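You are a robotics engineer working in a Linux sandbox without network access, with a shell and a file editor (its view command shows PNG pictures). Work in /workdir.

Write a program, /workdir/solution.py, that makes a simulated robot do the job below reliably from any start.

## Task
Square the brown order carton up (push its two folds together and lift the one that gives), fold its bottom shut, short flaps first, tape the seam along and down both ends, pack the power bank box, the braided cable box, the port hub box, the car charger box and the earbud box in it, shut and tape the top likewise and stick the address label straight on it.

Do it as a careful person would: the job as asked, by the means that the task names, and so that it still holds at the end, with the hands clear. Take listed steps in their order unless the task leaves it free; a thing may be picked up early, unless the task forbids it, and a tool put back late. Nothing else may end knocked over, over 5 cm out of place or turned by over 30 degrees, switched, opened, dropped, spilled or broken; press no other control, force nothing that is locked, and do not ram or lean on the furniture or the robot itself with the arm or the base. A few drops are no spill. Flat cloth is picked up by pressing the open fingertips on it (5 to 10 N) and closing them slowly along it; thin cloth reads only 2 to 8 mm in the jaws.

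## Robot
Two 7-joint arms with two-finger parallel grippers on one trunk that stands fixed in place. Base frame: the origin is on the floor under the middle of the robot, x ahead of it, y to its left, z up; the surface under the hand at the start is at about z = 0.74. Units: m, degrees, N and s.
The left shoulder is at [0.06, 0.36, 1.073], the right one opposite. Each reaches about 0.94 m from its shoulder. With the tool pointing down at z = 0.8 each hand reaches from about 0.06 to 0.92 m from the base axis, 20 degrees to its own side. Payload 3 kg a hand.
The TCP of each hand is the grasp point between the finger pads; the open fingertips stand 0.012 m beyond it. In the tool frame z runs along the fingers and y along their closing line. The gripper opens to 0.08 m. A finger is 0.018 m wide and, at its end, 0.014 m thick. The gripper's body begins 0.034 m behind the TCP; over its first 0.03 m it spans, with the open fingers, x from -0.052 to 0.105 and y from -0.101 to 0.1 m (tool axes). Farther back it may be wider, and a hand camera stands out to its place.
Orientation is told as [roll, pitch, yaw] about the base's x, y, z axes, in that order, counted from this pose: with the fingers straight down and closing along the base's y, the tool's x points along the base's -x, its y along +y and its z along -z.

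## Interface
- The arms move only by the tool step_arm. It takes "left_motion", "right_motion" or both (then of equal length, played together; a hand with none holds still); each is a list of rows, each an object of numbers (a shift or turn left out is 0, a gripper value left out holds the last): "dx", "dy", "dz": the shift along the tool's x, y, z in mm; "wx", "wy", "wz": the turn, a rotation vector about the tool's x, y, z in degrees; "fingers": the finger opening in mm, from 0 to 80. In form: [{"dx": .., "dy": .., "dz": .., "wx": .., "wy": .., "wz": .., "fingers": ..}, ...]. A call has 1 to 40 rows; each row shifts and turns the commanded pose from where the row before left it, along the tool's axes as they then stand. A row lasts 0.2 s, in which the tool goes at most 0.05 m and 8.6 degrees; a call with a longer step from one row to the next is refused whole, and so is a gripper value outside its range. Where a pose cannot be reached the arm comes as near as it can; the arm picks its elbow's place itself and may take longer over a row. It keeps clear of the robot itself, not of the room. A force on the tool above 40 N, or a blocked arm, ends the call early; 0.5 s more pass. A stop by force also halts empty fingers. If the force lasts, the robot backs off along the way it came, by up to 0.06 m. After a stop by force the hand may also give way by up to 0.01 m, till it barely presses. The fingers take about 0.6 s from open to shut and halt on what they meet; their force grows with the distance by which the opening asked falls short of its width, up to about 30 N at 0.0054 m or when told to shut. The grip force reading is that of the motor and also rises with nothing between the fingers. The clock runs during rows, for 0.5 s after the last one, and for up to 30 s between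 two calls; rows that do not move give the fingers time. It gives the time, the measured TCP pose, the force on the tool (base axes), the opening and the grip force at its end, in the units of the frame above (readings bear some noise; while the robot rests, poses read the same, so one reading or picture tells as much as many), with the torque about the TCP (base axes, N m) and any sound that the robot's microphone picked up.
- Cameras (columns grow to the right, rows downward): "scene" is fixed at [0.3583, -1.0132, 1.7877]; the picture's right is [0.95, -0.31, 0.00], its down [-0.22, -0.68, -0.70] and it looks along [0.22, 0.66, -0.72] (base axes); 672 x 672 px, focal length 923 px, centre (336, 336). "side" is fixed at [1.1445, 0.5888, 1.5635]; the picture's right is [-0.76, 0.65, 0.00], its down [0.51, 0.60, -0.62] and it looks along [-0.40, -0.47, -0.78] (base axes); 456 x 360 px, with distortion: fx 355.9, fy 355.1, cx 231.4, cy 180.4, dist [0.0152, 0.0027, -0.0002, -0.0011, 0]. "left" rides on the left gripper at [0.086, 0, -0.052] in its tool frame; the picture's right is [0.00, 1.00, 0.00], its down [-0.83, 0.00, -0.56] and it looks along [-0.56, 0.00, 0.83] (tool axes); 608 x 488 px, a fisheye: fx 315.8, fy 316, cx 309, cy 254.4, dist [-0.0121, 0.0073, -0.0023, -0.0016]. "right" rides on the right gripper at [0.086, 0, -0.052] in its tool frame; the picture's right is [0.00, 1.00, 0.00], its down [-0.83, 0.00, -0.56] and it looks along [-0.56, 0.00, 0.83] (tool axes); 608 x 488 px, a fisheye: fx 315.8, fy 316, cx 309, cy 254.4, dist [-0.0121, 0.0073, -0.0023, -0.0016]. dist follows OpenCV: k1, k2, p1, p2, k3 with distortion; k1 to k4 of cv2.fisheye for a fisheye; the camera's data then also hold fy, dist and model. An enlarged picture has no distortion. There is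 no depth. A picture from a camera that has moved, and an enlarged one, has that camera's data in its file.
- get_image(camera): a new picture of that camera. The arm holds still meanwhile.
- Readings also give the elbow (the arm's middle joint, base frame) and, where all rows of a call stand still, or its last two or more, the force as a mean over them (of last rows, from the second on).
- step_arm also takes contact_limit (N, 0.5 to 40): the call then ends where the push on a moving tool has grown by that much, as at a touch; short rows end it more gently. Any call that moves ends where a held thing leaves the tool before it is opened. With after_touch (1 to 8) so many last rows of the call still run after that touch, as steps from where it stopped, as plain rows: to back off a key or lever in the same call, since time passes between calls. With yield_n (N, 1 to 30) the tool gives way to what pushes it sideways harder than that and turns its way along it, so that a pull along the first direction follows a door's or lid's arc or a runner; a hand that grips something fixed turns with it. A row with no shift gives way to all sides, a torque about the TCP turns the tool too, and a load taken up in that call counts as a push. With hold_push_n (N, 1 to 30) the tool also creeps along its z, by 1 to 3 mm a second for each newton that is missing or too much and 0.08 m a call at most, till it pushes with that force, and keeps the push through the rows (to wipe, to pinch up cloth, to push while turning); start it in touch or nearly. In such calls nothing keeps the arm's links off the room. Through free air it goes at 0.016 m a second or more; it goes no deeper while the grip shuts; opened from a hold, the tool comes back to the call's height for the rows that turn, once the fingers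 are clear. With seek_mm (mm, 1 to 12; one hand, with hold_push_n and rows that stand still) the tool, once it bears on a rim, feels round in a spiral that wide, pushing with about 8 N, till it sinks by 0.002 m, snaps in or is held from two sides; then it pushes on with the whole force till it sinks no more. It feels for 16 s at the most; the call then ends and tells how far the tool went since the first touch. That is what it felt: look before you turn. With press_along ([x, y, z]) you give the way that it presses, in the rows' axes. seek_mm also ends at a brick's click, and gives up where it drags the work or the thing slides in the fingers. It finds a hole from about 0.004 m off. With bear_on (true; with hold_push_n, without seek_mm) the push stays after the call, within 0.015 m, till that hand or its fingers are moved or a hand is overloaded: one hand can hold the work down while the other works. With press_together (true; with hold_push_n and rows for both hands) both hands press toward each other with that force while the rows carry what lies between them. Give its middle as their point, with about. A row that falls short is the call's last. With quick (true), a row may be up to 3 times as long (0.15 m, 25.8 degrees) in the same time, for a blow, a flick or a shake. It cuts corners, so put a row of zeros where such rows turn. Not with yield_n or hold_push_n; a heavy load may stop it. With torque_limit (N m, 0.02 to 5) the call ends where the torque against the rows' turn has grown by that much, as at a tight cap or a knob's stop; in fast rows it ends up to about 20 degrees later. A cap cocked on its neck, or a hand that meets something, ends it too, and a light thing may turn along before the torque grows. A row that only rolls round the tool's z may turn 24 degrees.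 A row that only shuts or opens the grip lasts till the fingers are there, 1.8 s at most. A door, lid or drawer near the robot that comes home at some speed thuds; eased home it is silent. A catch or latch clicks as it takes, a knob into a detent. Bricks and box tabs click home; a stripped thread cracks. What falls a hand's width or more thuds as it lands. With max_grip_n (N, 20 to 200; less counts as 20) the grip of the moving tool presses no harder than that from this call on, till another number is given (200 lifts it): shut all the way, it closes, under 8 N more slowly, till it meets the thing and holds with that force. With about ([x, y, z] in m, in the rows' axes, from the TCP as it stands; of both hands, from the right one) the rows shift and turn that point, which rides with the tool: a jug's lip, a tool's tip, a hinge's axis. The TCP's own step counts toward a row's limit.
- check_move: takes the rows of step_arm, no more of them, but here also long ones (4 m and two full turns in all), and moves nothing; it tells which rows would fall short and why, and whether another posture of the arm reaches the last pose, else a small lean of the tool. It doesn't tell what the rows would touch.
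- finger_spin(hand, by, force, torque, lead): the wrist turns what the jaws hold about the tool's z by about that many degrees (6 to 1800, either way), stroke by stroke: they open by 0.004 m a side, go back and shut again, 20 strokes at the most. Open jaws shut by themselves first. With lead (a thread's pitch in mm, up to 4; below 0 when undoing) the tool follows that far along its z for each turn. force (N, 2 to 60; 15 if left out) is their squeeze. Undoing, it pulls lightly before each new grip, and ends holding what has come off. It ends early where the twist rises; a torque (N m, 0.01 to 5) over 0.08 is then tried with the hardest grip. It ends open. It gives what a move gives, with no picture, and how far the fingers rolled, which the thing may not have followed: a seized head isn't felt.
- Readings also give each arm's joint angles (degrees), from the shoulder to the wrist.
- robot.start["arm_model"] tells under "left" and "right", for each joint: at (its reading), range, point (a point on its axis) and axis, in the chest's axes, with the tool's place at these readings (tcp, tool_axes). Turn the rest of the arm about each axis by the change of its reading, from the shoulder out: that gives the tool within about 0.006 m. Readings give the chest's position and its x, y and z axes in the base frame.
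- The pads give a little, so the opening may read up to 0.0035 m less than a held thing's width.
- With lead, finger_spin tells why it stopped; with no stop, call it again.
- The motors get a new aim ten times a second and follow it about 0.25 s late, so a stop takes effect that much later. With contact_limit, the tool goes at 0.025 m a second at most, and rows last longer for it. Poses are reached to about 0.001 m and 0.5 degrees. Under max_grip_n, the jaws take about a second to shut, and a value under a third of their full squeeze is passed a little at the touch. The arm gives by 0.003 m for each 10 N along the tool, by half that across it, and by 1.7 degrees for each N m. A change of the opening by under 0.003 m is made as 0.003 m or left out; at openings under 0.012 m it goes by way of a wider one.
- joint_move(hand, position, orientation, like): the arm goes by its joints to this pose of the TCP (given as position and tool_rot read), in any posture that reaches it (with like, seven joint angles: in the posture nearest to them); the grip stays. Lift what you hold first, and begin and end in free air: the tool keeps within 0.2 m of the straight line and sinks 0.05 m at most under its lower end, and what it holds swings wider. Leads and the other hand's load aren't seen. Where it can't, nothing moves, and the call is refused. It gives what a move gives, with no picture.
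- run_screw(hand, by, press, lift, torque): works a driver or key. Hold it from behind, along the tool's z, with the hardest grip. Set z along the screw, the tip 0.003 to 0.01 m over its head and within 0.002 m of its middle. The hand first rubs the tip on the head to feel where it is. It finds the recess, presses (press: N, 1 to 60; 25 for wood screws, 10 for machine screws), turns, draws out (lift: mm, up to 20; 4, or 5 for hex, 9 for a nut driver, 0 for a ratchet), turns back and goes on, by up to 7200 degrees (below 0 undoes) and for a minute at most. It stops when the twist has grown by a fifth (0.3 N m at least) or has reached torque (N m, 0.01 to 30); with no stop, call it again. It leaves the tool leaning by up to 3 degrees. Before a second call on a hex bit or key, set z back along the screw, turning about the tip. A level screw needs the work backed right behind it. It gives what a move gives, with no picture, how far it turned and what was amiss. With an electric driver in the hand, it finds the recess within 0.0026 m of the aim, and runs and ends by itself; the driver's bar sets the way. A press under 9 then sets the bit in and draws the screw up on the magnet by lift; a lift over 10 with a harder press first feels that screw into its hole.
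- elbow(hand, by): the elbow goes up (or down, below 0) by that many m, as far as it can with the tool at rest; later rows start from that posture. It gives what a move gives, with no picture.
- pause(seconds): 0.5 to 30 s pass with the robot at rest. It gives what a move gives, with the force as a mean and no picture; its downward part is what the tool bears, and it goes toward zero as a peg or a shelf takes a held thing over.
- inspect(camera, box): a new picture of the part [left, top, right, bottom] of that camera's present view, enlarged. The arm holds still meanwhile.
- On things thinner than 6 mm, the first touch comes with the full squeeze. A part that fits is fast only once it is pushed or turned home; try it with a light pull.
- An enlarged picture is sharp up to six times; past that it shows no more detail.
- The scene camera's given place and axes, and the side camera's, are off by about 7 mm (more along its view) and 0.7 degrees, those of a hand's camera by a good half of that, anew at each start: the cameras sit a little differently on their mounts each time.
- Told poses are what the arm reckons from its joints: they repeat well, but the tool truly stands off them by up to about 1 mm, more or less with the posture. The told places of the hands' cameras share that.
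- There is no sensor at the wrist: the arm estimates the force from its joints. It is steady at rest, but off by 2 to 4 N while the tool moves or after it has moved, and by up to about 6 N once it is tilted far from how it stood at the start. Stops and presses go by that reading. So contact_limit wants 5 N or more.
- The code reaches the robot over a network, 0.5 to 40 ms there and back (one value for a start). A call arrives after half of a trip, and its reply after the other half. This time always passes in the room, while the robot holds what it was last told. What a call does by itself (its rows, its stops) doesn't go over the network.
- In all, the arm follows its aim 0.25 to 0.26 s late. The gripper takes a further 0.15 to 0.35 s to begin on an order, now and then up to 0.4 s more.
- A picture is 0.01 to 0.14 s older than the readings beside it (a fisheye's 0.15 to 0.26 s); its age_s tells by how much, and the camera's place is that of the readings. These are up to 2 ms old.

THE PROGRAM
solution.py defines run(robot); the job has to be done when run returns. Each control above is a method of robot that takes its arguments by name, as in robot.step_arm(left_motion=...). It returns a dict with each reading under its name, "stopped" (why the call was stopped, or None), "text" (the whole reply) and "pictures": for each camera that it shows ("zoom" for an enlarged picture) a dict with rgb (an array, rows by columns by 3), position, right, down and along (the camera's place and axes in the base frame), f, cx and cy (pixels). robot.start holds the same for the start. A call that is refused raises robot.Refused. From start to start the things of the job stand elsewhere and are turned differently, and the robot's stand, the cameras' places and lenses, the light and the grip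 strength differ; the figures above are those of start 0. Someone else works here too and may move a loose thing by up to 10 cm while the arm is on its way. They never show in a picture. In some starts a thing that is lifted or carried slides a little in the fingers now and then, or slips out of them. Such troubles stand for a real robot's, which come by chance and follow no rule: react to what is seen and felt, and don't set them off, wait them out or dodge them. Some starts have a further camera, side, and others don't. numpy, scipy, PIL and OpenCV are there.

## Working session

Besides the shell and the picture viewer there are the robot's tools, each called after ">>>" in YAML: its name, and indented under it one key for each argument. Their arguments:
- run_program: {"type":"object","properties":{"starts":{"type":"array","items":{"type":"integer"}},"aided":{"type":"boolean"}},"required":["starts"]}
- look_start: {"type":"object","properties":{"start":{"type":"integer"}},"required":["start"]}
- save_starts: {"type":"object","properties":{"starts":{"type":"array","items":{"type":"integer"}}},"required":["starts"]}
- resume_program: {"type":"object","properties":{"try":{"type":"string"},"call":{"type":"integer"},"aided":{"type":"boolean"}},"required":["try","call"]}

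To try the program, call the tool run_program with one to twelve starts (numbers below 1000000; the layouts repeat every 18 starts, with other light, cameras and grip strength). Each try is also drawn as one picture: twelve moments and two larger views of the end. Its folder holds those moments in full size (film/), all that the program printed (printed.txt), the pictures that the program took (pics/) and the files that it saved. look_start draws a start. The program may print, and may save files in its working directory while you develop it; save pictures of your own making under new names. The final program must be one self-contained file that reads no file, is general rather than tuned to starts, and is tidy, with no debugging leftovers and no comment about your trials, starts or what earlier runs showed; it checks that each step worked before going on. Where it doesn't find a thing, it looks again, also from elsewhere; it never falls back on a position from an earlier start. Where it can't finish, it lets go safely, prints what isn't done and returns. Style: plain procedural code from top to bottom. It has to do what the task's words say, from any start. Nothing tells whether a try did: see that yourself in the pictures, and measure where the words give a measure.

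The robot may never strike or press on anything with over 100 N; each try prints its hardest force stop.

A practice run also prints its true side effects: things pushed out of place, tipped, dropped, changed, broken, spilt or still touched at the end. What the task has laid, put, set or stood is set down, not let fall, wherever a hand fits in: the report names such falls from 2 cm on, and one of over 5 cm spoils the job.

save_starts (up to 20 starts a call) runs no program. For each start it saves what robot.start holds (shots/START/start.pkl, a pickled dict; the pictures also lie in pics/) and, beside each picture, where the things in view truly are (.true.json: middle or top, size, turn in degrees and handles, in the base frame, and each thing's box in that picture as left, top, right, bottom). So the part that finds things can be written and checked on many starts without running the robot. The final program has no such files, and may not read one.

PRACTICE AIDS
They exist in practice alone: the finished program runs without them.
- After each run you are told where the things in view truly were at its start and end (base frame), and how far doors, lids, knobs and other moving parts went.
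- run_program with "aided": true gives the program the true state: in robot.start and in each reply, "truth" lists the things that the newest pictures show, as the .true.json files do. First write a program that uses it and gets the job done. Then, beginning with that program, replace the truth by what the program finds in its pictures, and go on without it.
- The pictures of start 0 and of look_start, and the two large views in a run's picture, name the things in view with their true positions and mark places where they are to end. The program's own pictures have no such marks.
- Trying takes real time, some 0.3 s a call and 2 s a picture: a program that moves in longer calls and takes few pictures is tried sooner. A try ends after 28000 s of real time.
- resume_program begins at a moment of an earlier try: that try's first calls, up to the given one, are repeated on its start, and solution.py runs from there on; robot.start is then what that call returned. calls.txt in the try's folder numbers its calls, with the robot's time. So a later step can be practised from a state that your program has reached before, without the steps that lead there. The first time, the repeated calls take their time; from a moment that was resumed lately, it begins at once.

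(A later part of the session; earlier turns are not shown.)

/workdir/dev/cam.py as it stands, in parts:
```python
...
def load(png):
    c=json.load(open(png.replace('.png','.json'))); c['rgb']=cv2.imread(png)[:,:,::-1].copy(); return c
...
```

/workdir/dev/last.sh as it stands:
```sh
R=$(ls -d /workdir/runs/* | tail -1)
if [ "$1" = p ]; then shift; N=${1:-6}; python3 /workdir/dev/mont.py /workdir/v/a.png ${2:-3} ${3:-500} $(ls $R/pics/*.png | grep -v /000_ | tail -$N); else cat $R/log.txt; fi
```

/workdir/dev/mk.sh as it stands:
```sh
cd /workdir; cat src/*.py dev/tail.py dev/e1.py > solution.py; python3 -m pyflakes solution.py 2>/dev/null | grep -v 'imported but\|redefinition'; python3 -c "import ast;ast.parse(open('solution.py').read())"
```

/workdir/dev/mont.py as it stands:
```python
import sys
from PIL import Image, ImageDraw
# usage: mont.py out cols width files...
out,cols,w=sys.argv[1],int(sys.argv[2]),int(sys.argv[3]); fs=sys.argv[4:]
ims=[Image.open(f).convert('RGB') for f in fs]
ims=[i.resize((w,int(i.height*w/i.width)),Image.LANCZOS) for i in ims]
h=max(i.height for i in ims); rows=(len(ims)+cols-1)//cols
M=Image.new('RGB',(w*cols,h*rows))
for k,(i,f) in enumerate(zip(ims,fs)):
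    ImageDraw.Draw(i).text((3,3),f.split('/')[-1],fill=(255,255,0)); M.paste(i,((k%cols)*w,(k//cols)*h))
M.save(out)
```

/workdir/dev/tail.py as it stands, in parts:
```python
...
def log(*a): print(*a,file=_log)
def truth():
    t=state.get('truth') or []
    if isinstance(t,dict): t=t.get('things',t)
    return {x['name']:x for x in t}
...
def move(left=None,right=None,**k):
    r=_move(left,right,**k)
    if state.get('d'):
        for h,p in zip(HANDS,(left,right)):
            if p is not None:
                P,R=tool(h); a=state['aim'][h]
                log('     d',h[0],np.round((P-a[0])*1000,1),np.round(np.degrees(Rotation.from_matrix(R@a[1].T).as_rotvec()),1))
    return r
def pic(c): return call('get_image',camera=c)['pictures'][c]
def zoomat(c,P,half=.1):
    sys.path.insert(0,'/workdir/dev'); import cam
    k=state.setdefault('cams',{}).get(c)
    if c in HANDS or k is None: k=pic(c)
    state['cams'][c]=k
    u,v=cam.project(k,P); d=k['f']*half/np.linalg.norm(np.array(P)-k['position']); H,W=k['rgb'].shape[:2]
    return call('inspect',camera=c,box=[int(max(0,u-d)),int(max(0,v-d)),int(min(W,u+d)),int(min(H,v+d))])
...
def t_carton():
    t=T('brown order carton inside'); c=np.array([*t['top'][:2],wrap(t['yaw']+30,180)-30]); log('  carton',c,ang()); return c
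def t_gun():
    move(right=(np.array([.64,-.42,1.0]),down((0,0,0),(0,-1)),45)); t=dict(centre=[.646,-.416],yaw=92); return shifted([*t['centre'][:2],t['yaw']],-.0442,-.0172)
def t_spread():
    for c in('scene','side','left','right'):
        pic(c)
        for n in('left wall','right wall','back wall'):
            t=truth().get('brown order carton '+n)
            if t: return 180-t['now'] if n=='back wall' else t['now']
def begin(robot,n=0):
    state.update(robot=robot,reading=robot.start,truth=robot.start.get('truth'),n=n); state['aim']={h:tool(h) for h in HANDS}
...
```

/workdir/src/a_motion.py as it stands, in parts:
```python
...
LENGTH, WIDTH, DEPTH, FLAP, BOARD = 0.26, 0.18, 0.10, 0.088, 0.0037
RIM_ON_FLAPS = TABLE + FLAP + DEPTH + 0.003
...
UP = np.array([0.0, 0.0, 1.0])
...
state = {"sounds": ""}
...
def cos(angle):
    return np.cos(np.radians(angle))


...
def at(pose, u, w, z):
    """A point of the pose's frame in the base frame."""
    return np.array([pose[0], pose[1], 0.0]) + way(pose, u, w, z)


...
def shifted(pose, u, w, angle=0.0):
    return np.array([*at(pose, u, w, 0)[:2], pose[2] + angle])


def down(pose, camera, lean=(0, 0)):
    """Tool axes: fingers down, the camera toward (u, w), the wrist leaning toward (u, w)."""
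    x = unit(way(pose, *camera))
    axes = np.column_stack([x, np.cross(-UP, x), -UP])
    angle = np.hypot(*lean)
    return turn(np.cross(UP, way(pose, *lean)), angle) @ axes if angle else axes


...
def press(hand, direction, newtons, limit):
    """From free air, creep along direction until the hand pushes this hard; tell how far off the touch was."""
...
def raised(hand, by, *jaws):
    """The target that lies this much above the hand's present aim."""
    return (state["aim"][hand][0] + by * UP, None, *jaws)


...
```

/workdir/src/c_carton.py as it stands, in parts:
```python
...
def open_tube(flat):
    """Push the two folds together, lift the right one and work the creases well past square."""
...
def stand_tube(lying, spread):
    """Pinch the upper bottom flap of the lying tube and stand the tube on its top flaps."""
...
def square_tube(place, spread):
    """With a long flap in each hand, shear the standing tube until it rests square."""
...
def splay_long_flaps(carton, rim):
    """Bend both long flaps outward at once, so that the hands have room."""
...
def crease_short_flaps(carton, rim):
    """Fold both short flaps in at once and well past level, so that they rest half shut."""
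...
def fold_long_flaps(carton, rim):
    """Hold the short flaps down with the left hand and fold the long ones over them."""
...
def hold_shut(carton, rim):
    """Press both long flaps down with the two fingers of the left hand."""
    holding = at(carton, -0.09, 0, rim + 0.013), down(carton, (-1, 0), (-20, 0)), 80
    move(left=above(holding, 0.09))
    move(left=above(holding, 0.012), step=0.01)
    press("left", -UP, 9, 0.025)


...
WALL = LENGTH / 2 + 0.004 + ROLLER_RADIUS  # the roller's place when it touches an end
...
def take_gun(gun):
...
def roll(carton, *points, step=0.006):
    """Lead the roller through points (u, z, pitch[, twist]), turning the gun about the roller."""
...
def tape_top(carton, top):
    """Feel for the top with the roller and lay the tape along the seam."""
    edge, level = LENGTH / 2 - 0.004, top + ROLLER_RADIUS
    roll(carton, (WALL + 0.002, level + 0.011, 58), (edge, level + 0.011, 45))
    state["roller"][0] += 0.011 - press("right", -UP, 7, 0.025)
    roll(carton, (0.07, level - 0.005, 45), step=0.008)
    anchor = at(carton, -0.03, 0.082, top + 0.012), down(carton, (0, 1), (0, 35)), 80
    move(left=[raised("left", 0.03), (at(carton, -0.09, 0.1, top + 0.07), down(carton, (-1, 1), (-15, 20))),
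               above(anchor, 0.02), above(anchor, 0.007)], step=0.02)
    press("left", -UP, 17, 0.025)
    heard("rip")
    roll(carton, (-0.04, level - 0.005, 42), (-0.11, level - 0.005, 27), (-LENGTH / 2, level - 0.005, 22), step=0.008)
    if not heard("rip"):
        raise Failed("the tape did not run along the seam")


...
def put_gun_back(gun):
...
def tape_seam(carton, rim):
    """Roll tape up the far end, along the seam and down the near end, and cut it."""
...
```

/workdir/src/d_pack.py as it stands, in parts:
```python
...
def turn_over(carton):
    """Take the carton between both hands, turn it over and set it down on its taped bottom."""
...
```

```bash
cd /workdir && sh dev/last.sh
```

```text
#113 main:581 t298 R(-0,2,-1)w45 [ 0.665 -0.458  1.081] q[-2, 9, -2, 105, -17, 63, -89]  I=[0.266, 0.114, 0.045] y-158.0
#114 turn_over:496 t302 L(1,4,-1)w80 [0.734 0.08  1.02 ] q[-14, 55, 47, 62, 6, 82, -101] R(-2,-0,1)w80 [ 0.606 -0.144  1.023] q[7, 2, 12, 131, 72, 28, -101]  I=[0.266, 0.114, 0.045] y-158.0
#115 turn_over:497 t304 L(-1,3,0)w80 [0.734 0.081 0.861] q[-12, 66, 43, 65, 4, 70, -108] R(-0,-1,2)w80 [ 0.607 -0.144  0.863] q[7, 22, 13, 125, 99, 23, -134]  I=[0.266, 0.114, 0.045] y-158.0
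#116 turn_over:499 t306 L(-0,4,-0)w80 [0.722 0.055 0.861] q[-12, 65, 43, 69, 4, 67, -107] R(-2,-1,3)w80 [ 0.618 -0.122  0.862] q[8, 25, 14, 122, 98, 22, -132]  I=[0.266, 0.114, 0.045] y-158.0
#117 turn_over:505 t307 L(-1,3,-0)w80 [0.722 0.055 0.89 ] q[-12, 62, 44, 69, 5, 69, -106] R(-3,0,2)w80 [ 0.618 -0.122  0.891] q[8, 21, 14, 124, 93, 22, -126]  I=[0.266, 0.114, 0.045] y-158.0
#118 turn_over:505 t309 L(0,3,-0)w80 [0.656 0.095 0.966] q[-35, 49, 57, 99, 22, 59, -109] R(-2,-1,0)w80 [ 0.584 -0.097  0.966] q[4, 10, 15, 131, 98, 40, -135]  I=[0.267, 0.114, 0.045] y-158.0
#119 turn_over:505 t311 L(0,4,-1)w80 [0.656 0.094 0.963] q[-38, 58, 60, 97, 28, 64, -114] R(-3,-2,2)w80 [ 0.585 -0.095  0.962] q[0, 13, 14, 133, 110, 56, -148]  I=[0.267, 0.114, 0.045] y-158.0
#120 turn_over:505 t312 L(-1,4,-2)w80 [0.655 0.093 0.96 ] q[-40, 68, 62, 94, 33, 68, -119] R(-3,-1,-0)w80 [ 0.585 -0.094  0.959] q[-2, 19, 14, 133, 116, 72, -158]  I=[0.267, 0.114, 0.045] y-158.0
#121 turn_over:505 t314 L(-0,3,-1)w80 [0.655 0.092 0.96 ] q[-38, 66, 59, 93, 36, 70, -101] R(-2,-2,1)w80 [ 0.585 -0.094  0.959] q[-3, 20, 15, 133, 116, 72, -138]  I=[0.267, 0.114, 0.045] y-158.0
#122 turn_over:505 t315 L(-0,4,-2)w80 [0.655 0.093 0.96 ] q[-36, 63, 56, 93, 40, 72, -82] R(-1,-2,-0)w80 [ 0.585 -0.094  0.959] q[-4, 20, 16, 133, 115, 72, -118]  I=[0.267, 0.114, 0.045] y-158.0
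#123 turn_over:505 t316 L(-1,4,-1)w80 [0.654 0.092 0.959] q[-34, 61, 53, 93, 43, 74, -64] R(-2,-0,1)w80 [ 0.585 -0.094  0.959] q[-6, 20, 17, 133, 115, 72, -98]  I=[0.267, 0.114, 0.045] y-158.0
#124 turn_over:505 t318 L(-2,4,-1)w80 [0.655 0.093 0.96 ] q[-32, 59, 50, 92, 46, 75, -45] R(-2,-1,1)w80 [ 0.585 -0.094  0.959] q[-7, 20, 18, 133, 115, 71, -78]  I=[0.267, 0.114, 0.045] y-158.0
#125 turn_over:505 t319 L(-1,4,0)w80 [0.655 0.093 0.96 ] q[-30, 57, 48, 92, 48, 77, -26] R(-2,-1,2)w80 [ 0.585 -0.094  0.959] q[-8, 20, 19, 133, 115, 71, -58]  I=[0.267, 0.114, 0.045] y-158.0
#126 turn_over:505 t320 L(-1,4,-1)w80 [0.655 0.093 0.959] q[-29, 55, 45, 92, 50, 78, -7] R(-3,-0,-0)w80 [ 0.585 -0.094  0.96 ] q[-9, 20, 20, 133, 115, 71, -38]  I=[0.267, 0.114, 0.045] y-158.0
#127 turn_over:505 t322 L(-2,4,-1)w80 [0.655 0.093 0.959] q[-27, 54, 43, 92, 53, 79, 11] R(-1,-1,0)w80 [ 0.585 -0.094  0.959] q[-10, 20, 21, 133, 114, 70, -18]  I=[0.267, 0.114, 0.045] y-158.0
#128 turn_over:505 t324 L(-2,2,-2)w80 [0.655 0.093 0.96 ] q[-25, 53, 40, 92, 55, 81, 30] R(-0,-2,-1)w80 [ 0.585 -0.094  0.96 ] q[-11, 20, 22, 133, 114, 70, 1]  I=[0.267, 0.114, 0.045] y-158.0
#129 turn_over:505 t325 L(-1,4,-2)w80 [0.655 0.093 0.96 ] q[-24, 52, 38, 92, 56, 82, 49] R(-1,-1,0)w80 [ 0.585 -0.094  0.96 ] q[-12, 21, 24, 133, 114, 70, 21]  I=[0.267, 0.114, 0.045] y-158.0
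#130 turn_over:505 t326 L(-0,4,-1)w80 [0.655 0.095 0.962] q[-20, 44, 35, 95, 51, 75, 53] R(-2,-0,0)w80 [ 0.585 -0.096  0.964] q[-8, 14, 24, 132, 109, 54, 30]  I=[0.267, 0.114, 0.045] y-158.0
#131 turn_over:505 t328 L(-1,3,-0)w80 [0.724 0.043 0.865] q[-2, 71, 28, 53, 34, 84, 61] R(-1,-2,0)w80 [ 0.62  -0.133  0.865] q[-6, 27, 20, 125, 116, 42, 22]  I=[0.267, 0.114, 0.045] y-158.0
#132 turn_over:506 t330 L(-0,3,0)w80 [0.723 0.043 0.825] q[-1, 76, 27, 48, 34, 84, 60] R(-1,-1,0)w80 [ 0.621 -0.133  0.826] q[-5, 33, 19, 123, 117, 43, 18]  I=[0.268, 0.115, 0.045] y-158.0
#133 turn_over:507 t332 L(-2,3,-1)w80 [0.741 0.074 0.825] q[0, 83, 27, 34, 32, 92, 63] R(-2,0,1)w80 [ 0.602 -0.165  0.825] q[-8, 30, 18, 128, 115, 47, 17]  I=[0.268, 0.115, 0.045] y-158.0
#134 main:583 t333 L(-1,4,-2)w80 [0.741 0.074 0.854] q[-2, 77, 27, 41, 33, 90, 63] R(-1,-0,0)w80 [ 0.602 -0.165  0.855] q[-8, 25, 19, 130, 114, 45, 20]  I=[0.268, 0.115, 0.045] y-158.0
  carton [ 0.268  0.115 22.   ]  I=[0.268, 0.115, 0.045] y-158.0
```

View /workdir/runs/065_start11/film.png

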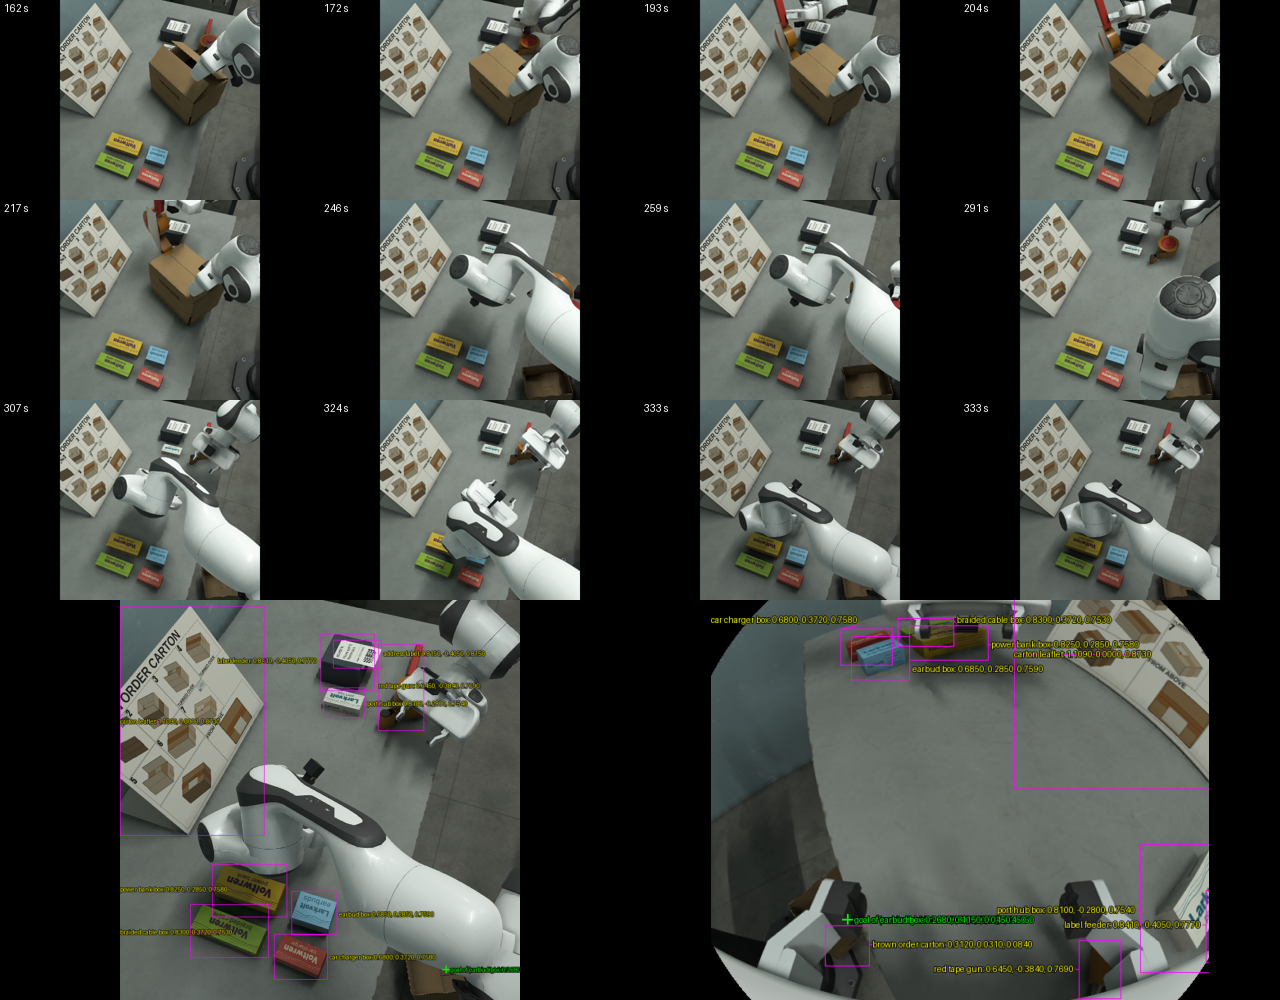

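```bash
cd /workdir && sed -n '/^def main/,$p' runs/044_start11/solution.py; sed -n '/^def main/,$p' runs/046_start11/solution.py;  sed -n '/^def main/,$p' runs/056_start0/solution.py; cat runs/044_start11/log.txt | cut -c1-200; python3 - <<'EOF'
import json
t=json.load(open('/workdir/shots/0/pics/000_scene.true.json'))
print(json.dumps(t)[:3000])
EOF
```

```text
def main(robot):
    begin(robot)
    t=truth()['brown order carton']; flat=np.array([*t['centre'][:2],t['yaw']])
    lying=open_tube(flat); a=t_spread(); log(lying,a,truth().get('brown order carton'),truth().get('brown order carton back wall'))
    t=truth().get('brown order carton back wall')
    lying=shifted([*t['centre'][:2],lying[2]],-WIDTH*cos(a),0)
    place=stand_tube(lying,a); a=t_spread()
    state['q']=1
    square_tube(place,a); rim=RIM_ON_FLAPS
    splay_long_flaps(t_carton(),rim)
    crease_short_flaps(t_carton(),rim)
    press_short_flaps(t_carton(),rim)
    fold_long_flaps(t_carton(),rim)
    c=t_carton(); g=t_gun(); hold_shut(c,rim)
    take_gun(g); tape_seam(t_carton(),rim); pic('scene'); pic('side')
def main(robot):
    begin(robot,26); state['q']=1;  rim=RIM_ON_FLAPS
    crease_short_flaps(t_carton(),rim)
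    fold_long_flaps(t_carton(),rim)
    c=t_carton(); g=t_gun(); hold_shut(c,rim)
    take_gun(g); tape_seam(t_carton(),rim); pic('scene'); pic('side')
def main(robot):
    begin(robot)
    fingers(left=0,right=0); call('pause',seconds=1); r=state['reading']
    print('grip',r['left_gripper_force'],r['right_gripper_force'],r['left_width'],r['right_width'])
#1 open_tube:185 t4 L(1,0,-0)w60 R(-1,-1,1)w60 lW=2 I=[0.685, 0.09, 0.833] y-90.0
#2 open_tube:186 t4 L(0,1,1)w60 R(-1,1,-0)w60 lW=2 I=[0.685, 0.09, 0.833] y-90.0
#3 open_tube:188 t10 L(1,8,0)w60 R(-1,-7,4)w60 lW=40 I=[0.686, 0.09, 0.833] y-90.0
#4 open_tube:193 t19 L(1,3,1)w60 R(-0,-0,-0)w60 lW=73 I=[0.685, -0.014, 0.833] y-90.0
#5 open_tube:193 t22 L(-1,0,3)w59 R(-1,-0,1)w60 lW=49 I=[0.685, -0.014, 0.833] y-90.0
#6 open_tube:195 t24 L(-0,1,0)w60 R(-1,-1,-2)w60 lW=48 I=[0.685, -0.014, 0.833] y-90.0
[  0.73  -0.01 -90.  ] 48.4 None {'name': 'brown order carton back wall', 'centre': [0.73, -0.134, 0.88], 'moves': 'turns', 'axis': [-1.0, 0.0, 0.0], 'pivot': [0.729, -0.264, 0.878], 'now': 131.6, 'sh
#8 stand_tube:205 t28 L(-1,-1,-1)w50 lW=48 I=[0.685, -0.014, 0.833] y-90.0
#9 stand_tube:206 t30 L(-2,-1,0)w50 lW=48 I=[0.685, -0.014, 0.833] y-90.0
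#10 stand_tube:207 t32 L(-2,-1,-0)w3 lW=48 I=[0.685, -0.014, 0.833] y-90.0
#11 stand_tube:210 t39 L(0,2,-1)w3 bB=-1 lW=71 I=[0.644, 0.053, 0.928] y-50.0
#13 square_tub:227 t42 R(0,-0,2)w60 [ 0.632 -0.074  1.074] q[3, 21, 21, 91, 12, 75, -110] bB=-1 lW=71 I=[0.643, 0.053, 0.927] y-50.0
#14 square_tub:228 t44 R(-2,-1,1)w60 [ 0.632 -0.076  1.005] q[3, 23, 20, 97, 11, 66, -112] bB=-1 lW=70 I=[0.643, 0.053, 0.927] y-50.0
#15 square_tub:229 t45 R(-2,-0,1)w3 [ 0.632 -0.076  1.005] q[3, 24, 20, 97, 11, 66, -112] bB=-1 fB=1 lW=70 I=[0.643, 0.054, 0.927] y-50.0
#16 square_tub:230 t48 L(2,0,-1)w3 [0.667 0.152 1.01 ] q[2, 20, 18, 101, -7, 59, -26] R(-3,-0,0)w3 [ 0.739 -0.143  1.011] q[1, 41, 17, 68, 7, 80, -116] fB=1 lW=132 I=[0.75, -0.014, 0.934] y-50.0
#17 square_tub:231 t79 fB=1 lW=132 I=[0.75, -0.014, 0.934] y-50.0
#18 square_tub:234 t82 L(1,1,1)w3 [0.666 0.065 1.003] q[12, 26, 16, 93, -8, 61, 0] R(-3,-0,5)w3 [ 0.704 -0.169  1.005] q[-1, 36, 19, 76, 2, 83, -134] lW=90 I=[0.67, -0.044, 0.927] y-30.0
#19 square_tub:235 t84 L(0,1,1)w30 [0.666 0.064 1.001] q[12, 26, 16, 93, -8, 61, 0] R(-2,-1,2)w30 [ 0.704 -0.169  1.005] q[-1, 36, 19, 76, 2, 83, -134] lW=89 I=[0.67, -0.043, 0.926] y-30.0
#20 square_tub:236 t84 L(-1,1,-0)w30 [0.666 0.065 1.062] q[12, 23, 16, 88, -6, 68, 0] R(-2,0,0)w30 [ 0.704 -0.17   1.063] q[-1, 35, 20, 69, 2, 90, -133] lW=89 I=[0.67, -0.043, 0.926] y-30.0
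  carton [  0.67   -0.043 -30.   ] fT=1 lW=89 I=[0.67, -0.043, 0.926] y-30.0
#22 splay_long:266 t86 L(-0,1,-0)w70 [0.727 0.055 1.054] q[11, 38, 17, 67, -2, 76, -4] R(-1,-2,1)w70 [ 0.614 -0.141  1.056] q[-1, 6, 22, 115, 3, 52, -130] fT=1 lW=89 I=[0.67, -0.043, 0.926] y-30.0
#23 splay_long:267 t88 L(1,0,-0)w70 [0.726 0.055 1.005] q[11, 39, 16, 72, -2, 70, -4] R(-1,0,1)w70 [ 0.614 -0.14   1.006] q[-1, 9, 22, 118, 1, 46, -130] fT=1 lW=89 I=[0.67, -0.043, 0.926] y-30.0
#24 splay_long:269 t91 L(2,1,6)w50 [0.757 0.109 0.97 ] q[15, 40, 8, 75, -17, 64, 0] R(-1,-1,8)w50 [ 0.583 -0.194  0.972] q[0, 11, 20, 119, -11, 58, -123] bB=-72 bT=2 fB=-70 lW=89 I=[0.67, -0.043, 0.92
#25 splay_long:270 t94 L(2,1,6)w50 R(-0,-1,7)w50 bB=-72 bT=2 fB=-70 lW=89 I=[0.67, -0.043, 0.926] y-30.0
#26 splay_long:271 t96 L(1,1,-1)w50 [0.742 0.083 1.057] q[13, 37, 13, 67, -8, 76, -4] R(-2,1,0)w50 [ 0.598 -0.168  1.058] q[-1, 5, 21, 114, -2, 60, -129] bB=-39 bT=1 fB=-38 lW=89 I=[0.669, -0.043, 0.9
  carton [  0.669  -0.043 -30.   ] bB=-39 bT=1 fB=-38 lW=89 I=[0.669, -0.043, 0.926] y-30.0
#28 crease_sho:283 t99 L(0,2,0)w0 [0.54  0.055 1.05 ] q[24, 4, 8, 116, 0, 59, 92] R(-1,-0,1)w0 [ 0.812 -0.11   1.052] q[14, 42, 7, 61, -9, 65, -37] bB=-39 fB=-38 lW=89 I=[0.669, -0.043, 0.926] y-30.0
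#29 crease_sho:286 t104 L(3,0,8)w0 [0.598 0.02  0.964] q[26, 15, 4, 127, -9, 9, 100] R(-3,1,5)w0 [ 0.752 -0.073  0.965] q[13, 40, 11, 77, -3, 58, -36] bB=-39 fB=-38 lB=62 lW=88 rB=69 I=[0.667, -0.043,
#30 crease_sho:287 t106 L(-1,-1,1)w0 [0.575 0.035 1.054] q[24, 6, 7, 116, -1, 46, 93] R(-0,1,-1)w0 [ 0.778 -0.09   1.055] q[14, 37, 9, 68, -7, 65, -36] bB=-39 fB=-38 lB=29 lW=87 rB=33 I=[0.668, -0.044
#31 crease_sho:289 t108 L(-0,0,0)w0 [ 0.644 -0.006  1.041] q[26, 26, 7, 85, -3, 67, 94] R(-1,0,1)w0 [ 0.636 -0.302  1.052] q[0, 6, 6, 113, 0, 60, -53] bB=-39 fB=-38 lB=29 lW=87 rB=33 I=[0.668, -0.044,
  carton [  0.668  -0.044 -31.   ] bB=-39 fB=-38 lB=29 lW=87 rB=33 I=[0.668, -0.044, 0.926] y-31.0
#33 press_shor:293 t109 L(-0,1,2)w0 [ 0.678 -0.026  1.021] q[27, 36, 6, 73, -4, 70, 93] bB=-39 bT=1 fB=-38 lB=29 lW=87 rB=33 I=[0.668, -0.044, 0.926] y-31.0
#34 press_shor:294 t111 L(2,-0,5)w7 [ 0.684 -0.029  0.972] q[27, 39, 6, 75, -4, 65, 93] bB=-39 bT=1 fB=-38 lB=30 lW=87 rB=32 I=[0.668, -0.043, 0.926] y-31.0 ['stops so far: 1, the hardest at 50 N', 's
FAILED a move fell short (stopped in row 8 (left hand): the force on the tool passed its limit at 50 N (the readings are from after the stop); the commanded pose is now the measured one)
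{"time_s": 0.0, "things": [{"name": "brown order carton", "centre": [0.676, 0.099, 0.742], "size": [0.26, 0.101, 0.004], "yaw": -82.0, "tilt": 0, "foot_top_z": [0.74, 0.743]}, {"name": "power bank box", "centre": [0.847, 0.296, 0.758], "size": [0.135, 0.058, 0.036], "yaw": -2.0, "tilt": 0, "foot_top_z": [0.74, 0.776], "box": [333, 170, 412, 194]}, {"name": "brown order carton inside", "top": [0.632, 0.093, 0.833], "size": [0.248, 0.168], "yaw": -82.0}, {"name": "braided cable box", "centre": [0.845, 0.41, 0.753], "size": [0.14, 0.05, 0.026], "yaw": -23.0, "tilt": 0, "foot_top_z": [0.74, 0.766], "box": [315, 147, 323, 161]}, {"name": "port hub box", "centre": [0.827, -0.249, 0.754], "size": [0.1, 0.052, 0.028], "yaw": -11.0, "tilt": 0, "foot_top_z": [0.74, 0.768], "box": [443, 379, 520, 424]}, {"name": "car charger box", "centre": [0.639, 0.381, 0.758], "size": [0.088, 0.045, 0.036], "yaw": -18.0, "tilt": 0, "foot_top_z": [0.74, 0.776], "box": [227, 160, 277, 190]}, {"name": "earbud box", "centre": [0.653, 0.289, 0.759], "size": [0.075, 0.056, 0.038], "yaw": 13.0, "tilt": 0, "foot_top_z": [0.74, 0.778], "box": [246, 184, 298, 226]}, {"name": "address label", "centre": [0.817, -0.425, 0.815], "size": [0.076, 0.114, 0.0], "yaw": -60.0, "tilt": 0, "foot_top_z": [0.814, 0.816], "box": [484, 432, 583, 519]}, {"name": "brown order carton back wall", "centre": [0.7, -0.08, 0.752], "moves": "turns", "axis": [-0.99, -0.13, 0.0], "pivot": [0.718, -0.208, 0.75], "now": 178.0, "shut_open": [90.0, 0.0], "box": [298, 279, 432, 409]}, {"name": "brown order carton back bottom flap", "centre": [0.605, -0.092, 0.752], "handles": [[0.574, -0.139, 0.752]], "moves": "turns", "axis": [0.13, -0.99, 0.0], "pivot": [0.65, -0.086, 0.752], "now": 0.0, "shut_open": [90.0, 0.0], "box": [247, 299, 368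, 430]}, {"name": "brown order carton right bottom flap", "centre": [0.614, -0.132, 0.745], "handles": [[0.573, -0.108, 0.744]], "moves": "turns", "axis": [-0.13, 0.99, -0.03], "pivot": [0.66, -0.126, 0.745], "now": -0.0, "shut_open": [90.0, 0.0], "box": [314, 410, 368, 431]}, {"name": "brown order carton right wall", "centre": [0.706, -0.12, 0.745], "moves": "turns", "axis": [-0.99, -0.13, 0.0], "pivot": [0.694, -0.03, 0.743], "now": 2.0, "shut_open": [90.0, 0.0], "box": [380, 390, 429, 408]}, {"name": "brown order carton left bottom flap", "centre": [0.579, 0.126, 0.749], "handles": [[0.546, 0.092, 0.75]], "moves": "turns", "axis": [0.13, -0.99, 0.03], "pivot": [0.625, 0.132, 0.749], "now": 0.0, "shut_open": [90.0, 0.0], "box": [211, 236, 299, 313]}, {"name": "brown order carton right top flap", "centre": [0.797, -0.107, 0.745], "handles": [[0.834, -0.102, 0.745]], "moves": "turns", "axis": [0.13, -0.99, 0.03], "pivot": [0.752, -0.113, 0.745], "now": -0.0, "shut_open": [90.0, 0.0], "box": [432, 369, 480, 388]}, {"name": "brown order carton back top flap", "centre": [0.796, -0.067, 0.752], "handles": [[0.833, -0.062, 0.752]], "moves": "turns", "axis": [-0.13, 0.99, 0.0], "pivot":
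```

```bash
cd /workdir && python3 - <<'EOF'
import json,glob
for s in range(12):
    d={}
    for f in glob.glob(f'shots/{s}/pics/*.true.json'):
        for t in json.load(open(f))['things']: d[t['name']]=t
    g=d.get('red tape gun'); c=d.get('brown order carton'); l=d.get('address label'); f=d.get('label feeder'); h=d.get('port hub box')
    print(s,len(glob.glob(f'shots/{s}/pics/*.png')),'gun',g and (g['centre'],g['yaw'],g['size']),'cart',c and (c['centre'][:2],c['yaw']),'lab',l and (l['centre'][:2],l['yaw']),'hub',h and (h['centre'][:2],h['yaw']),f and f['centre'])
EOF
grep -n "truth\|t_gun" runs/046_start11/solution.py | head -20
```

```text
0 4 gun None cart ([0.676, 0.099], -82.0) lab ([0.817, -0.425], -60.0) hub ([0.827, -0.249], -11.0) None
1 4 gun ([0.625, -0.444, 0.769], 96.0, [0.307, 0.125, 0.058]) cart ([0.66, 0.108], -90.0) lab ([0.868, -0.394], -105.0) hub ([0.882, -0.192], 2.0) None
2 4 gun ([0.627, -0.424, 0.769], 90.0, [0.307, 0.125, 0.058]) cart ([0.707, 0.053], -83.0) lab ([0.899, -0.394], -120.0) hub ([0.905, -0.258], 9.0) None
3 4 gun ([0.635, -0.422, 0.769], 90.0, [0.307, 0.125, 0.058]) cart ([0.696, 0.085], -87.0) lab ([0.784, -0.434], -105.0) hub ([0.779, -0.251], -1.0) None
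4 4 gun ([0.647, -0.437, 0.769], 82.0, [0.307, 0.125, 0.058]) cart ([0.686, 0.094], -92.0) lab ([0.886, -0.409], -81.0) hub ([0.813, -0.274], -25.0) None
5 4 gun ([0.625, -0.395, 0.769], 90.0, [0.307, 0.125, 0.058]) cart ([0.726, 0.101], -93.0) lab ([0.856, -0.418], -123.0) hub ([0.921, -0.282], 7.0) None
6 4 gun None cart ([0.693, 0.073], -85.0) lab ([0.799, -0.39], -97.0) hub ([0.92, -0.217], 22.0) None
7 4 gun ([0.649, -0.419, 0.769], 86.0, [0.307, 0.125, 0.058]) cart ([0.689, 0.075], -79.0) lab ([0.937, -0.423], -88.0) hub ([0.799, -0.305], 9.0) None
8 4 gun ([0.652, -0.403, 0.769], 97.0, [0.307, 0.125, 0.058]) cart ([0.679, 0.08], -76.0) lab ([0.929, -0.37], -106.0) hub ([0.806, -0.29], -18.0) None
9 4 gun ([0.652, -0.458, 0.769], 88.0, [0.307, 0.125, 0.058]) cart ([0.66, 0.099], -83.0) lab ([0.938, -0.393], -76.0) hub ([0.898, -0.252], 18.0) None
10 4 gun None cart ([0.692, 0.07], -98.0) lab ([0.797, -0.447], -111.0) hub ([0.883, -0.16], -7.0) None
11 4 gun ([0.646, -0.416, 0.769], 92.0, [0.307, 0.125, 0.058]) cart ([0.73, 0.09], -90.0) lab ([0.815, -0.405], -90.0) hub ([0.81, -0.28], 1.0) None
389:def truth():
390:    t=state.get('truth') or []
394:    T=truth(); o={}
402:    if 'truth' in r: state['truth']=r['truth']
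427:        if name in truth(): return truth()[name]
428:    raise Failed('no truth '+name)
431:def t_gun():
432:    move(right=(np.array([.64,-.42,1.0]),down((0,0,0),(0,-1)),45)); pic('right'); t=truth()['red tape gun']; return shifted([*t['centre'][:2],t['yaw']],-.0442,-.0172)
437:            t=truth().get('brown order carton '+n)
440:    state.update(robot=robot,reading=robot.start,truth=robot.start.get('truth'),n=n); state['aim']={h:tool(h) for h in HANDS}
448:    c=t_carton(); g=t_gun(); hold_shut(c,rim)
```

```bash
cd /workdir && python3 - <<'EOF'
import re
s=open('src/c_carton.py').read()
s=s.replace("""    roll(carton, (WALL + 0.002, level + 0.011, 58), (edge, level + 0.011, 45))
    state["roller"][0] += 0.011 - press("right", -UP, 7, 0.025)""","""    roll(carton, (WALL + 0.004, level + 0.016, 58), (edge, level + 0.018, 45))
    state["roller"][0] += 0.018 - press("right", -UP, 7, 0.035)""")
open('src/c_carton.py','w').write(s)
s=open('dev/tail.py').read()
s=re.sub(r"def t_gun\(\):\n.*\n","""def t_gun():
    move(right=(np.array([.64,-.42,1.0]),down((0,0,0),(0,-1)),45))
    for c in('right','scene','side'):
        pic(c); t=truth().get('red tape gun')
        if t: break
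    t=t or state.get('gun'); log('gun',t); state['gun']=t
    return shifted([*t['centre'][:2],t['yaw']],-.0442,-.0172)
def first_half(robot):
    begin(robot); state['gun']=truth().get('red tape gun')
    t=truth()['brown order carton']; flat=np.array([*t['centre'][:2],t['yaw']])
    lying=open_tube(flat); a=t_spread()
    t=truth().get('brown order carton back wall')
    if t: lying=shifted([*t['centre'][:2],lying[2]],-WIDTH*cos(a),0)
    place=stand_tube(lying,a); a=t_spread()
    square_tube(place,a); rim=RIM_ON_FLAPS
    splay_long_flaps(t_carton(),rim)
    crease_short_flaps(t_carton(),rim)
    fold_long_flaps(t_carton(),rim)
    shut_and_tape(rim)
def shut_and_tape(rim):
    g=t_gun(); c=t_carton(); hold_shut(c,rim)
    take_gun(g); tape_seam(t_carton(),rim); log(state['roller']); put_gun_back(g)
""",s)
open('dev/tail.py','w').write(s)
EOF
cat > dev/e1.py <<'EOF'
def main(robot):
    first_half(robot)
    move(right=raised('right',.15))
    c=t_carton(); zoomat('scene',at(c,0,0,.9),.2); zoomat('side',at(c,0,0,.9),.2)
    turn_over(c)
    move(raised('left',.03),raised('right',.03))
    pic('scene'); t_carton(); pic('left'); pic('right')
EOF
sh dev/mk.sh
```

```text
(no output)
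```

>>> run_program:
  starts: [11,1]
  aided: true

```text
start 11: the program ran to its end; ended at 325 s after 150 calls; force stops 0; side effects: none; picture: runs/066_start11/film.png
truly, at the start (base frame, m): brown order carton middle [0.73, 0.09, 0.742], turned -90.0 degrees; power bank box middle [0.825, 0.285, 0.758], turned 1.0 degrees; brown order carton inside top [0.685, 0.09, 0.833], turned -90.0 degrees; braided cable box middle [0.83, 0.372, 0.753], turned -1.0 degrees; port hub box middle [0.81, -0.28, 0.754], turned 1.0 degrees; car charger box middle [0.68, 0.372, 0.758], turned -2.0 degrees; earbud box middle [0.685, 0.285, 0.759], turned 2.0 degrees; address label middle [0.815, -0.405, 0.815], turned -90.0 degrees; brown order carton left bottom flap middle [0.638, 0.13, 0.749], turned to 0.0 degrees (shut 90.0, open 0.0); brown order carton back bottom flap middle [0.634, -0.09, 0.752], turned to 0.0 degrees (shut 90.0, open 0.0); brown order carton right bottom flap middle [0.638, -0.13, 0.745], turned to -0.0 degrees (shut 90.0, open 0.0); brown order carton front bottom flap middle [0.634, 0.09, 0.742], turned to 0.0 degrees (shut 90.0, open 0.0); brown order carton back wall middle [0.73, -0.09, 0.752], turned to 178.0 degrees (shut 90.0, open 0.0); brown order carton left wall middle [0.73, 0.13, 0.749], turned to 2.0 degrees (shut 90.0, open 0.0); brown order carton back top flap middle [0.826, -0.09, 0.752], turned to 0.0 degrees (shut 90.0, open 0.0); red tape gun middle [0.646, -0.416, 0.769], turned 92.0 degrees
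truly, at the end (base frame, m): brown order carton middle [0.626, -0.125, 0.792], turned 150.0 degrees; power bank box middle [0.825, 0.285, 0.758], turned 1.0 degrees; braided cable box middle [0.83, 0.372, 0.753], turned -1.0 degrees; port hub box middle [0.906, -0.256, 0.754], turned 2.0 degrees; car charger box middle [0.68, 0.372, 0.758], turned -2.0 degrees; earbud box middle [0.685, 0.285, 0.759], turned 2.0 degrees; address label middle [0.815, -0.405, 0.815], turned -90.0 degrees; brown order carton front top flap middle [0.627, -0.124, 0.889], turned to 0.9 degrees (shut 90.0, open 0.0); brown order carton back top flap middle [0.714, 0.036, 0.889], turned to 1.1 degrees (shut 90.0, open 0.0); brown order carton back wall middle [0.714, 0.037, 0.793], turned to 91.7 degrees (shut 90.0, open 0.0); brown order carton front bottom flap middle [0.649, -0.085, 0.742], turned to 90.0 degrees (shut 90.0, open 0.0); brown order carton back bottom flap middle [0.691, -0.003, 0.742], turned to 90.0 degrees (shut 90.0, open 0.0); brown order carton left top flap middle [0.784, -0.11, 0.885], turned to 0.0 degrees (shut 90.0, open 0.0); brown order carton right top flap middle [0.556, 0.022, 0.885], turned to -0.0 degrees (shut 90.0, open 0.0); brown order carton left bottom flap middle [0.744, -0.088, 0.746], turned to 89.7 degrees (shut 90.0, open 0.0); brown order carton right bottom flap middle [0.596, 0.0, 0.746], turned to 89.7 degrees (shut 90.0, open 0.0)
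truly, parts that move: brown order carton left bottom flap turns from 90 (shut) to 0 (open) degrees: 0 at the start, 0 to 103.9 on the way, 89.7 at the end; brown order carton back bottom flap turns from 90 (shut) to 0 (open) degrees: 0 at the start, -71.6 to 90.3 on the way, 90 at the end; brown order carton right bottom flap turns from 90 (shut) to 0 (open) degrees: -0 at the start, -0 to 98 on the way, 89.7 at the end; brown order carton front bottom flap turns from 90 (shut) to 0 (open) degrees: 0 at the start, -70.7 to 90.3 on the way, 90 at the end; brown order carton back wall turns from 90 (shut) to 0 (open) degrees: 178 at the start, 48.3 to 178 on the way, 91.7 at the end; brown order carton left wall turns from 90 (shut) to 0 (open) degrees: 2 at the start, 2 to 131.7 on the way, 88.3 at the end; brown order carton back top flap turns from 90 (shut) to 0 (open) degrees: 0 at the start, 0 to 5.1 on the way, 1.1 at the end; brown order carton left top flap turns from 90 (shut) to 0 (open) degrees: 0 at the start, 0 to 0 on the way, 0 at the end

start 1: the program ran to its end; ended at 325 s after 152 calls; force stops 0; side effects: none; picture: runs/066_start1/film.png
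truly, at the start (base frame, m): brown order carton middle [0.66, 0.108, 0.742], turned -90.0 degrees; power bank box middle [0.841, 0.274, 0.758], turned -4.0 degrees; brown order carton inside top [0.615, 0.107, 0.833], turned -90.0 degrees; braided cable box middle [0.861, 0.403, 0.753], turned 12.0 degrees; port hub box middle [0.882, -0.192, 0.754], turned 2.0 degrees; car charger box middle [0.604, 0.369, 0.758], turned -12.0 degrees; earbud box middle [0.694, 0.288, 0.759], turned -1.0 degrees; address label middle [0.868, -0.394, 0.815], turned -105.0 degrees; red tape gun middle [0.625, -0.444, 0.769], turned 96.0 degrees
truly, at the end (base frame, m): brown order carton middle [0.627, -0.124, 0.792], turned 150.0 degrees; power bank box middle [0.841, 0.274, 0.758], turned -4.0 degrees; braided cable box middle [0.861, 0.403, 0.753], turned 12.0 degrees; port hub box middle [0.882, -0.192, 0.754], turned 2.0 degrees; car charger box middle [0.604, 0.369, 0.758], turned -12.0 degrees; earbud box middle [0.697, 0.295, 0.759], turned 0.0 degrees; address label middle [0.868, -0.394, 0.815], turned -105.0 degrees; brown order carton back top flap middle [0.713, 0.037, 0.889], turned to 1.2 degrees (shut 90.0, open 0.0); brown order carton front top flap middle [0.627, -0.124, 0.889], turned to 0.7 degrees (shut 90.0, open 0.0); brown order carton back wall middle [0.713, 0.038, 0.793], turned to 92.1 degrees (shut 90.0, open 0.0); brown order carton back bottom flap middle [0.691, -0.001, 0.742], turned to 90.0 degrees (shut 90.0, open 0.0); brown order carton front bottom flap middle [0.65, -0.084, 0.742], turned to 90.0 degrees (shut 90.0, open 0.0); brown order carton left top flap middle [0.784, -0.109, 0.885], turned to 0.0 degrees (shut 90.0, open 0.0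); brown order carton right top flap middle [0.556, 0.023, 0.885], turned to -0.0 degrees (shut 90.0, open 0.0); brown order carton left bottom flap middle [0.744, -0.087, 0.745], turned to 89.7 degrees (shut 90.0, open 0.0); brown order carton right bottom flap middle [0.596, 0.002, 0.745], turned to 89.7 degrees (shut 90.0, open 0.0)
truly, parts that move: brown order carton right wall turns from 90 (shut) to 0 (open) degrees: 2 at the start, 2 to 131.8 on the way, 88 at the end; brown order carton left wall turns from 90 (shut) to 0 (open) degrees: 2 at the start, 2 to 131.8 on the way, 87.9 at the end; brown order carton right bottom flap turns from 90 (shut) to 0 (open) degrees: -0 at the start, -0 to 96 on the way, 89.7 at the end; brown order carton left top flap turns from 90 (shut) to 0 (open) degrees: 0 at the start, 0 to 0 on the way, 0 at the end; brown order carton left bottom flap turns from 90 (shut) to 0 (open) degrees: 0 at the start, 0 to 102.6 on the way, 89.7 at the end; brown order carton right top flap turns from 90 (shut) to 0 (open) degrees: -0 at the start, -0 to -0 on the way, -0 at the end; brown order carton back wall turns from 90 (shut) to 0 (open) degrees: 178 at the start, 48.2 to 178 on the way, 92.1 at the end; brown order carton back bottom flap turns from 90 (shut) to 0 (open) degrees: 0 at the start, -70.5 to 90.3 on the way, 90 at the end
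```

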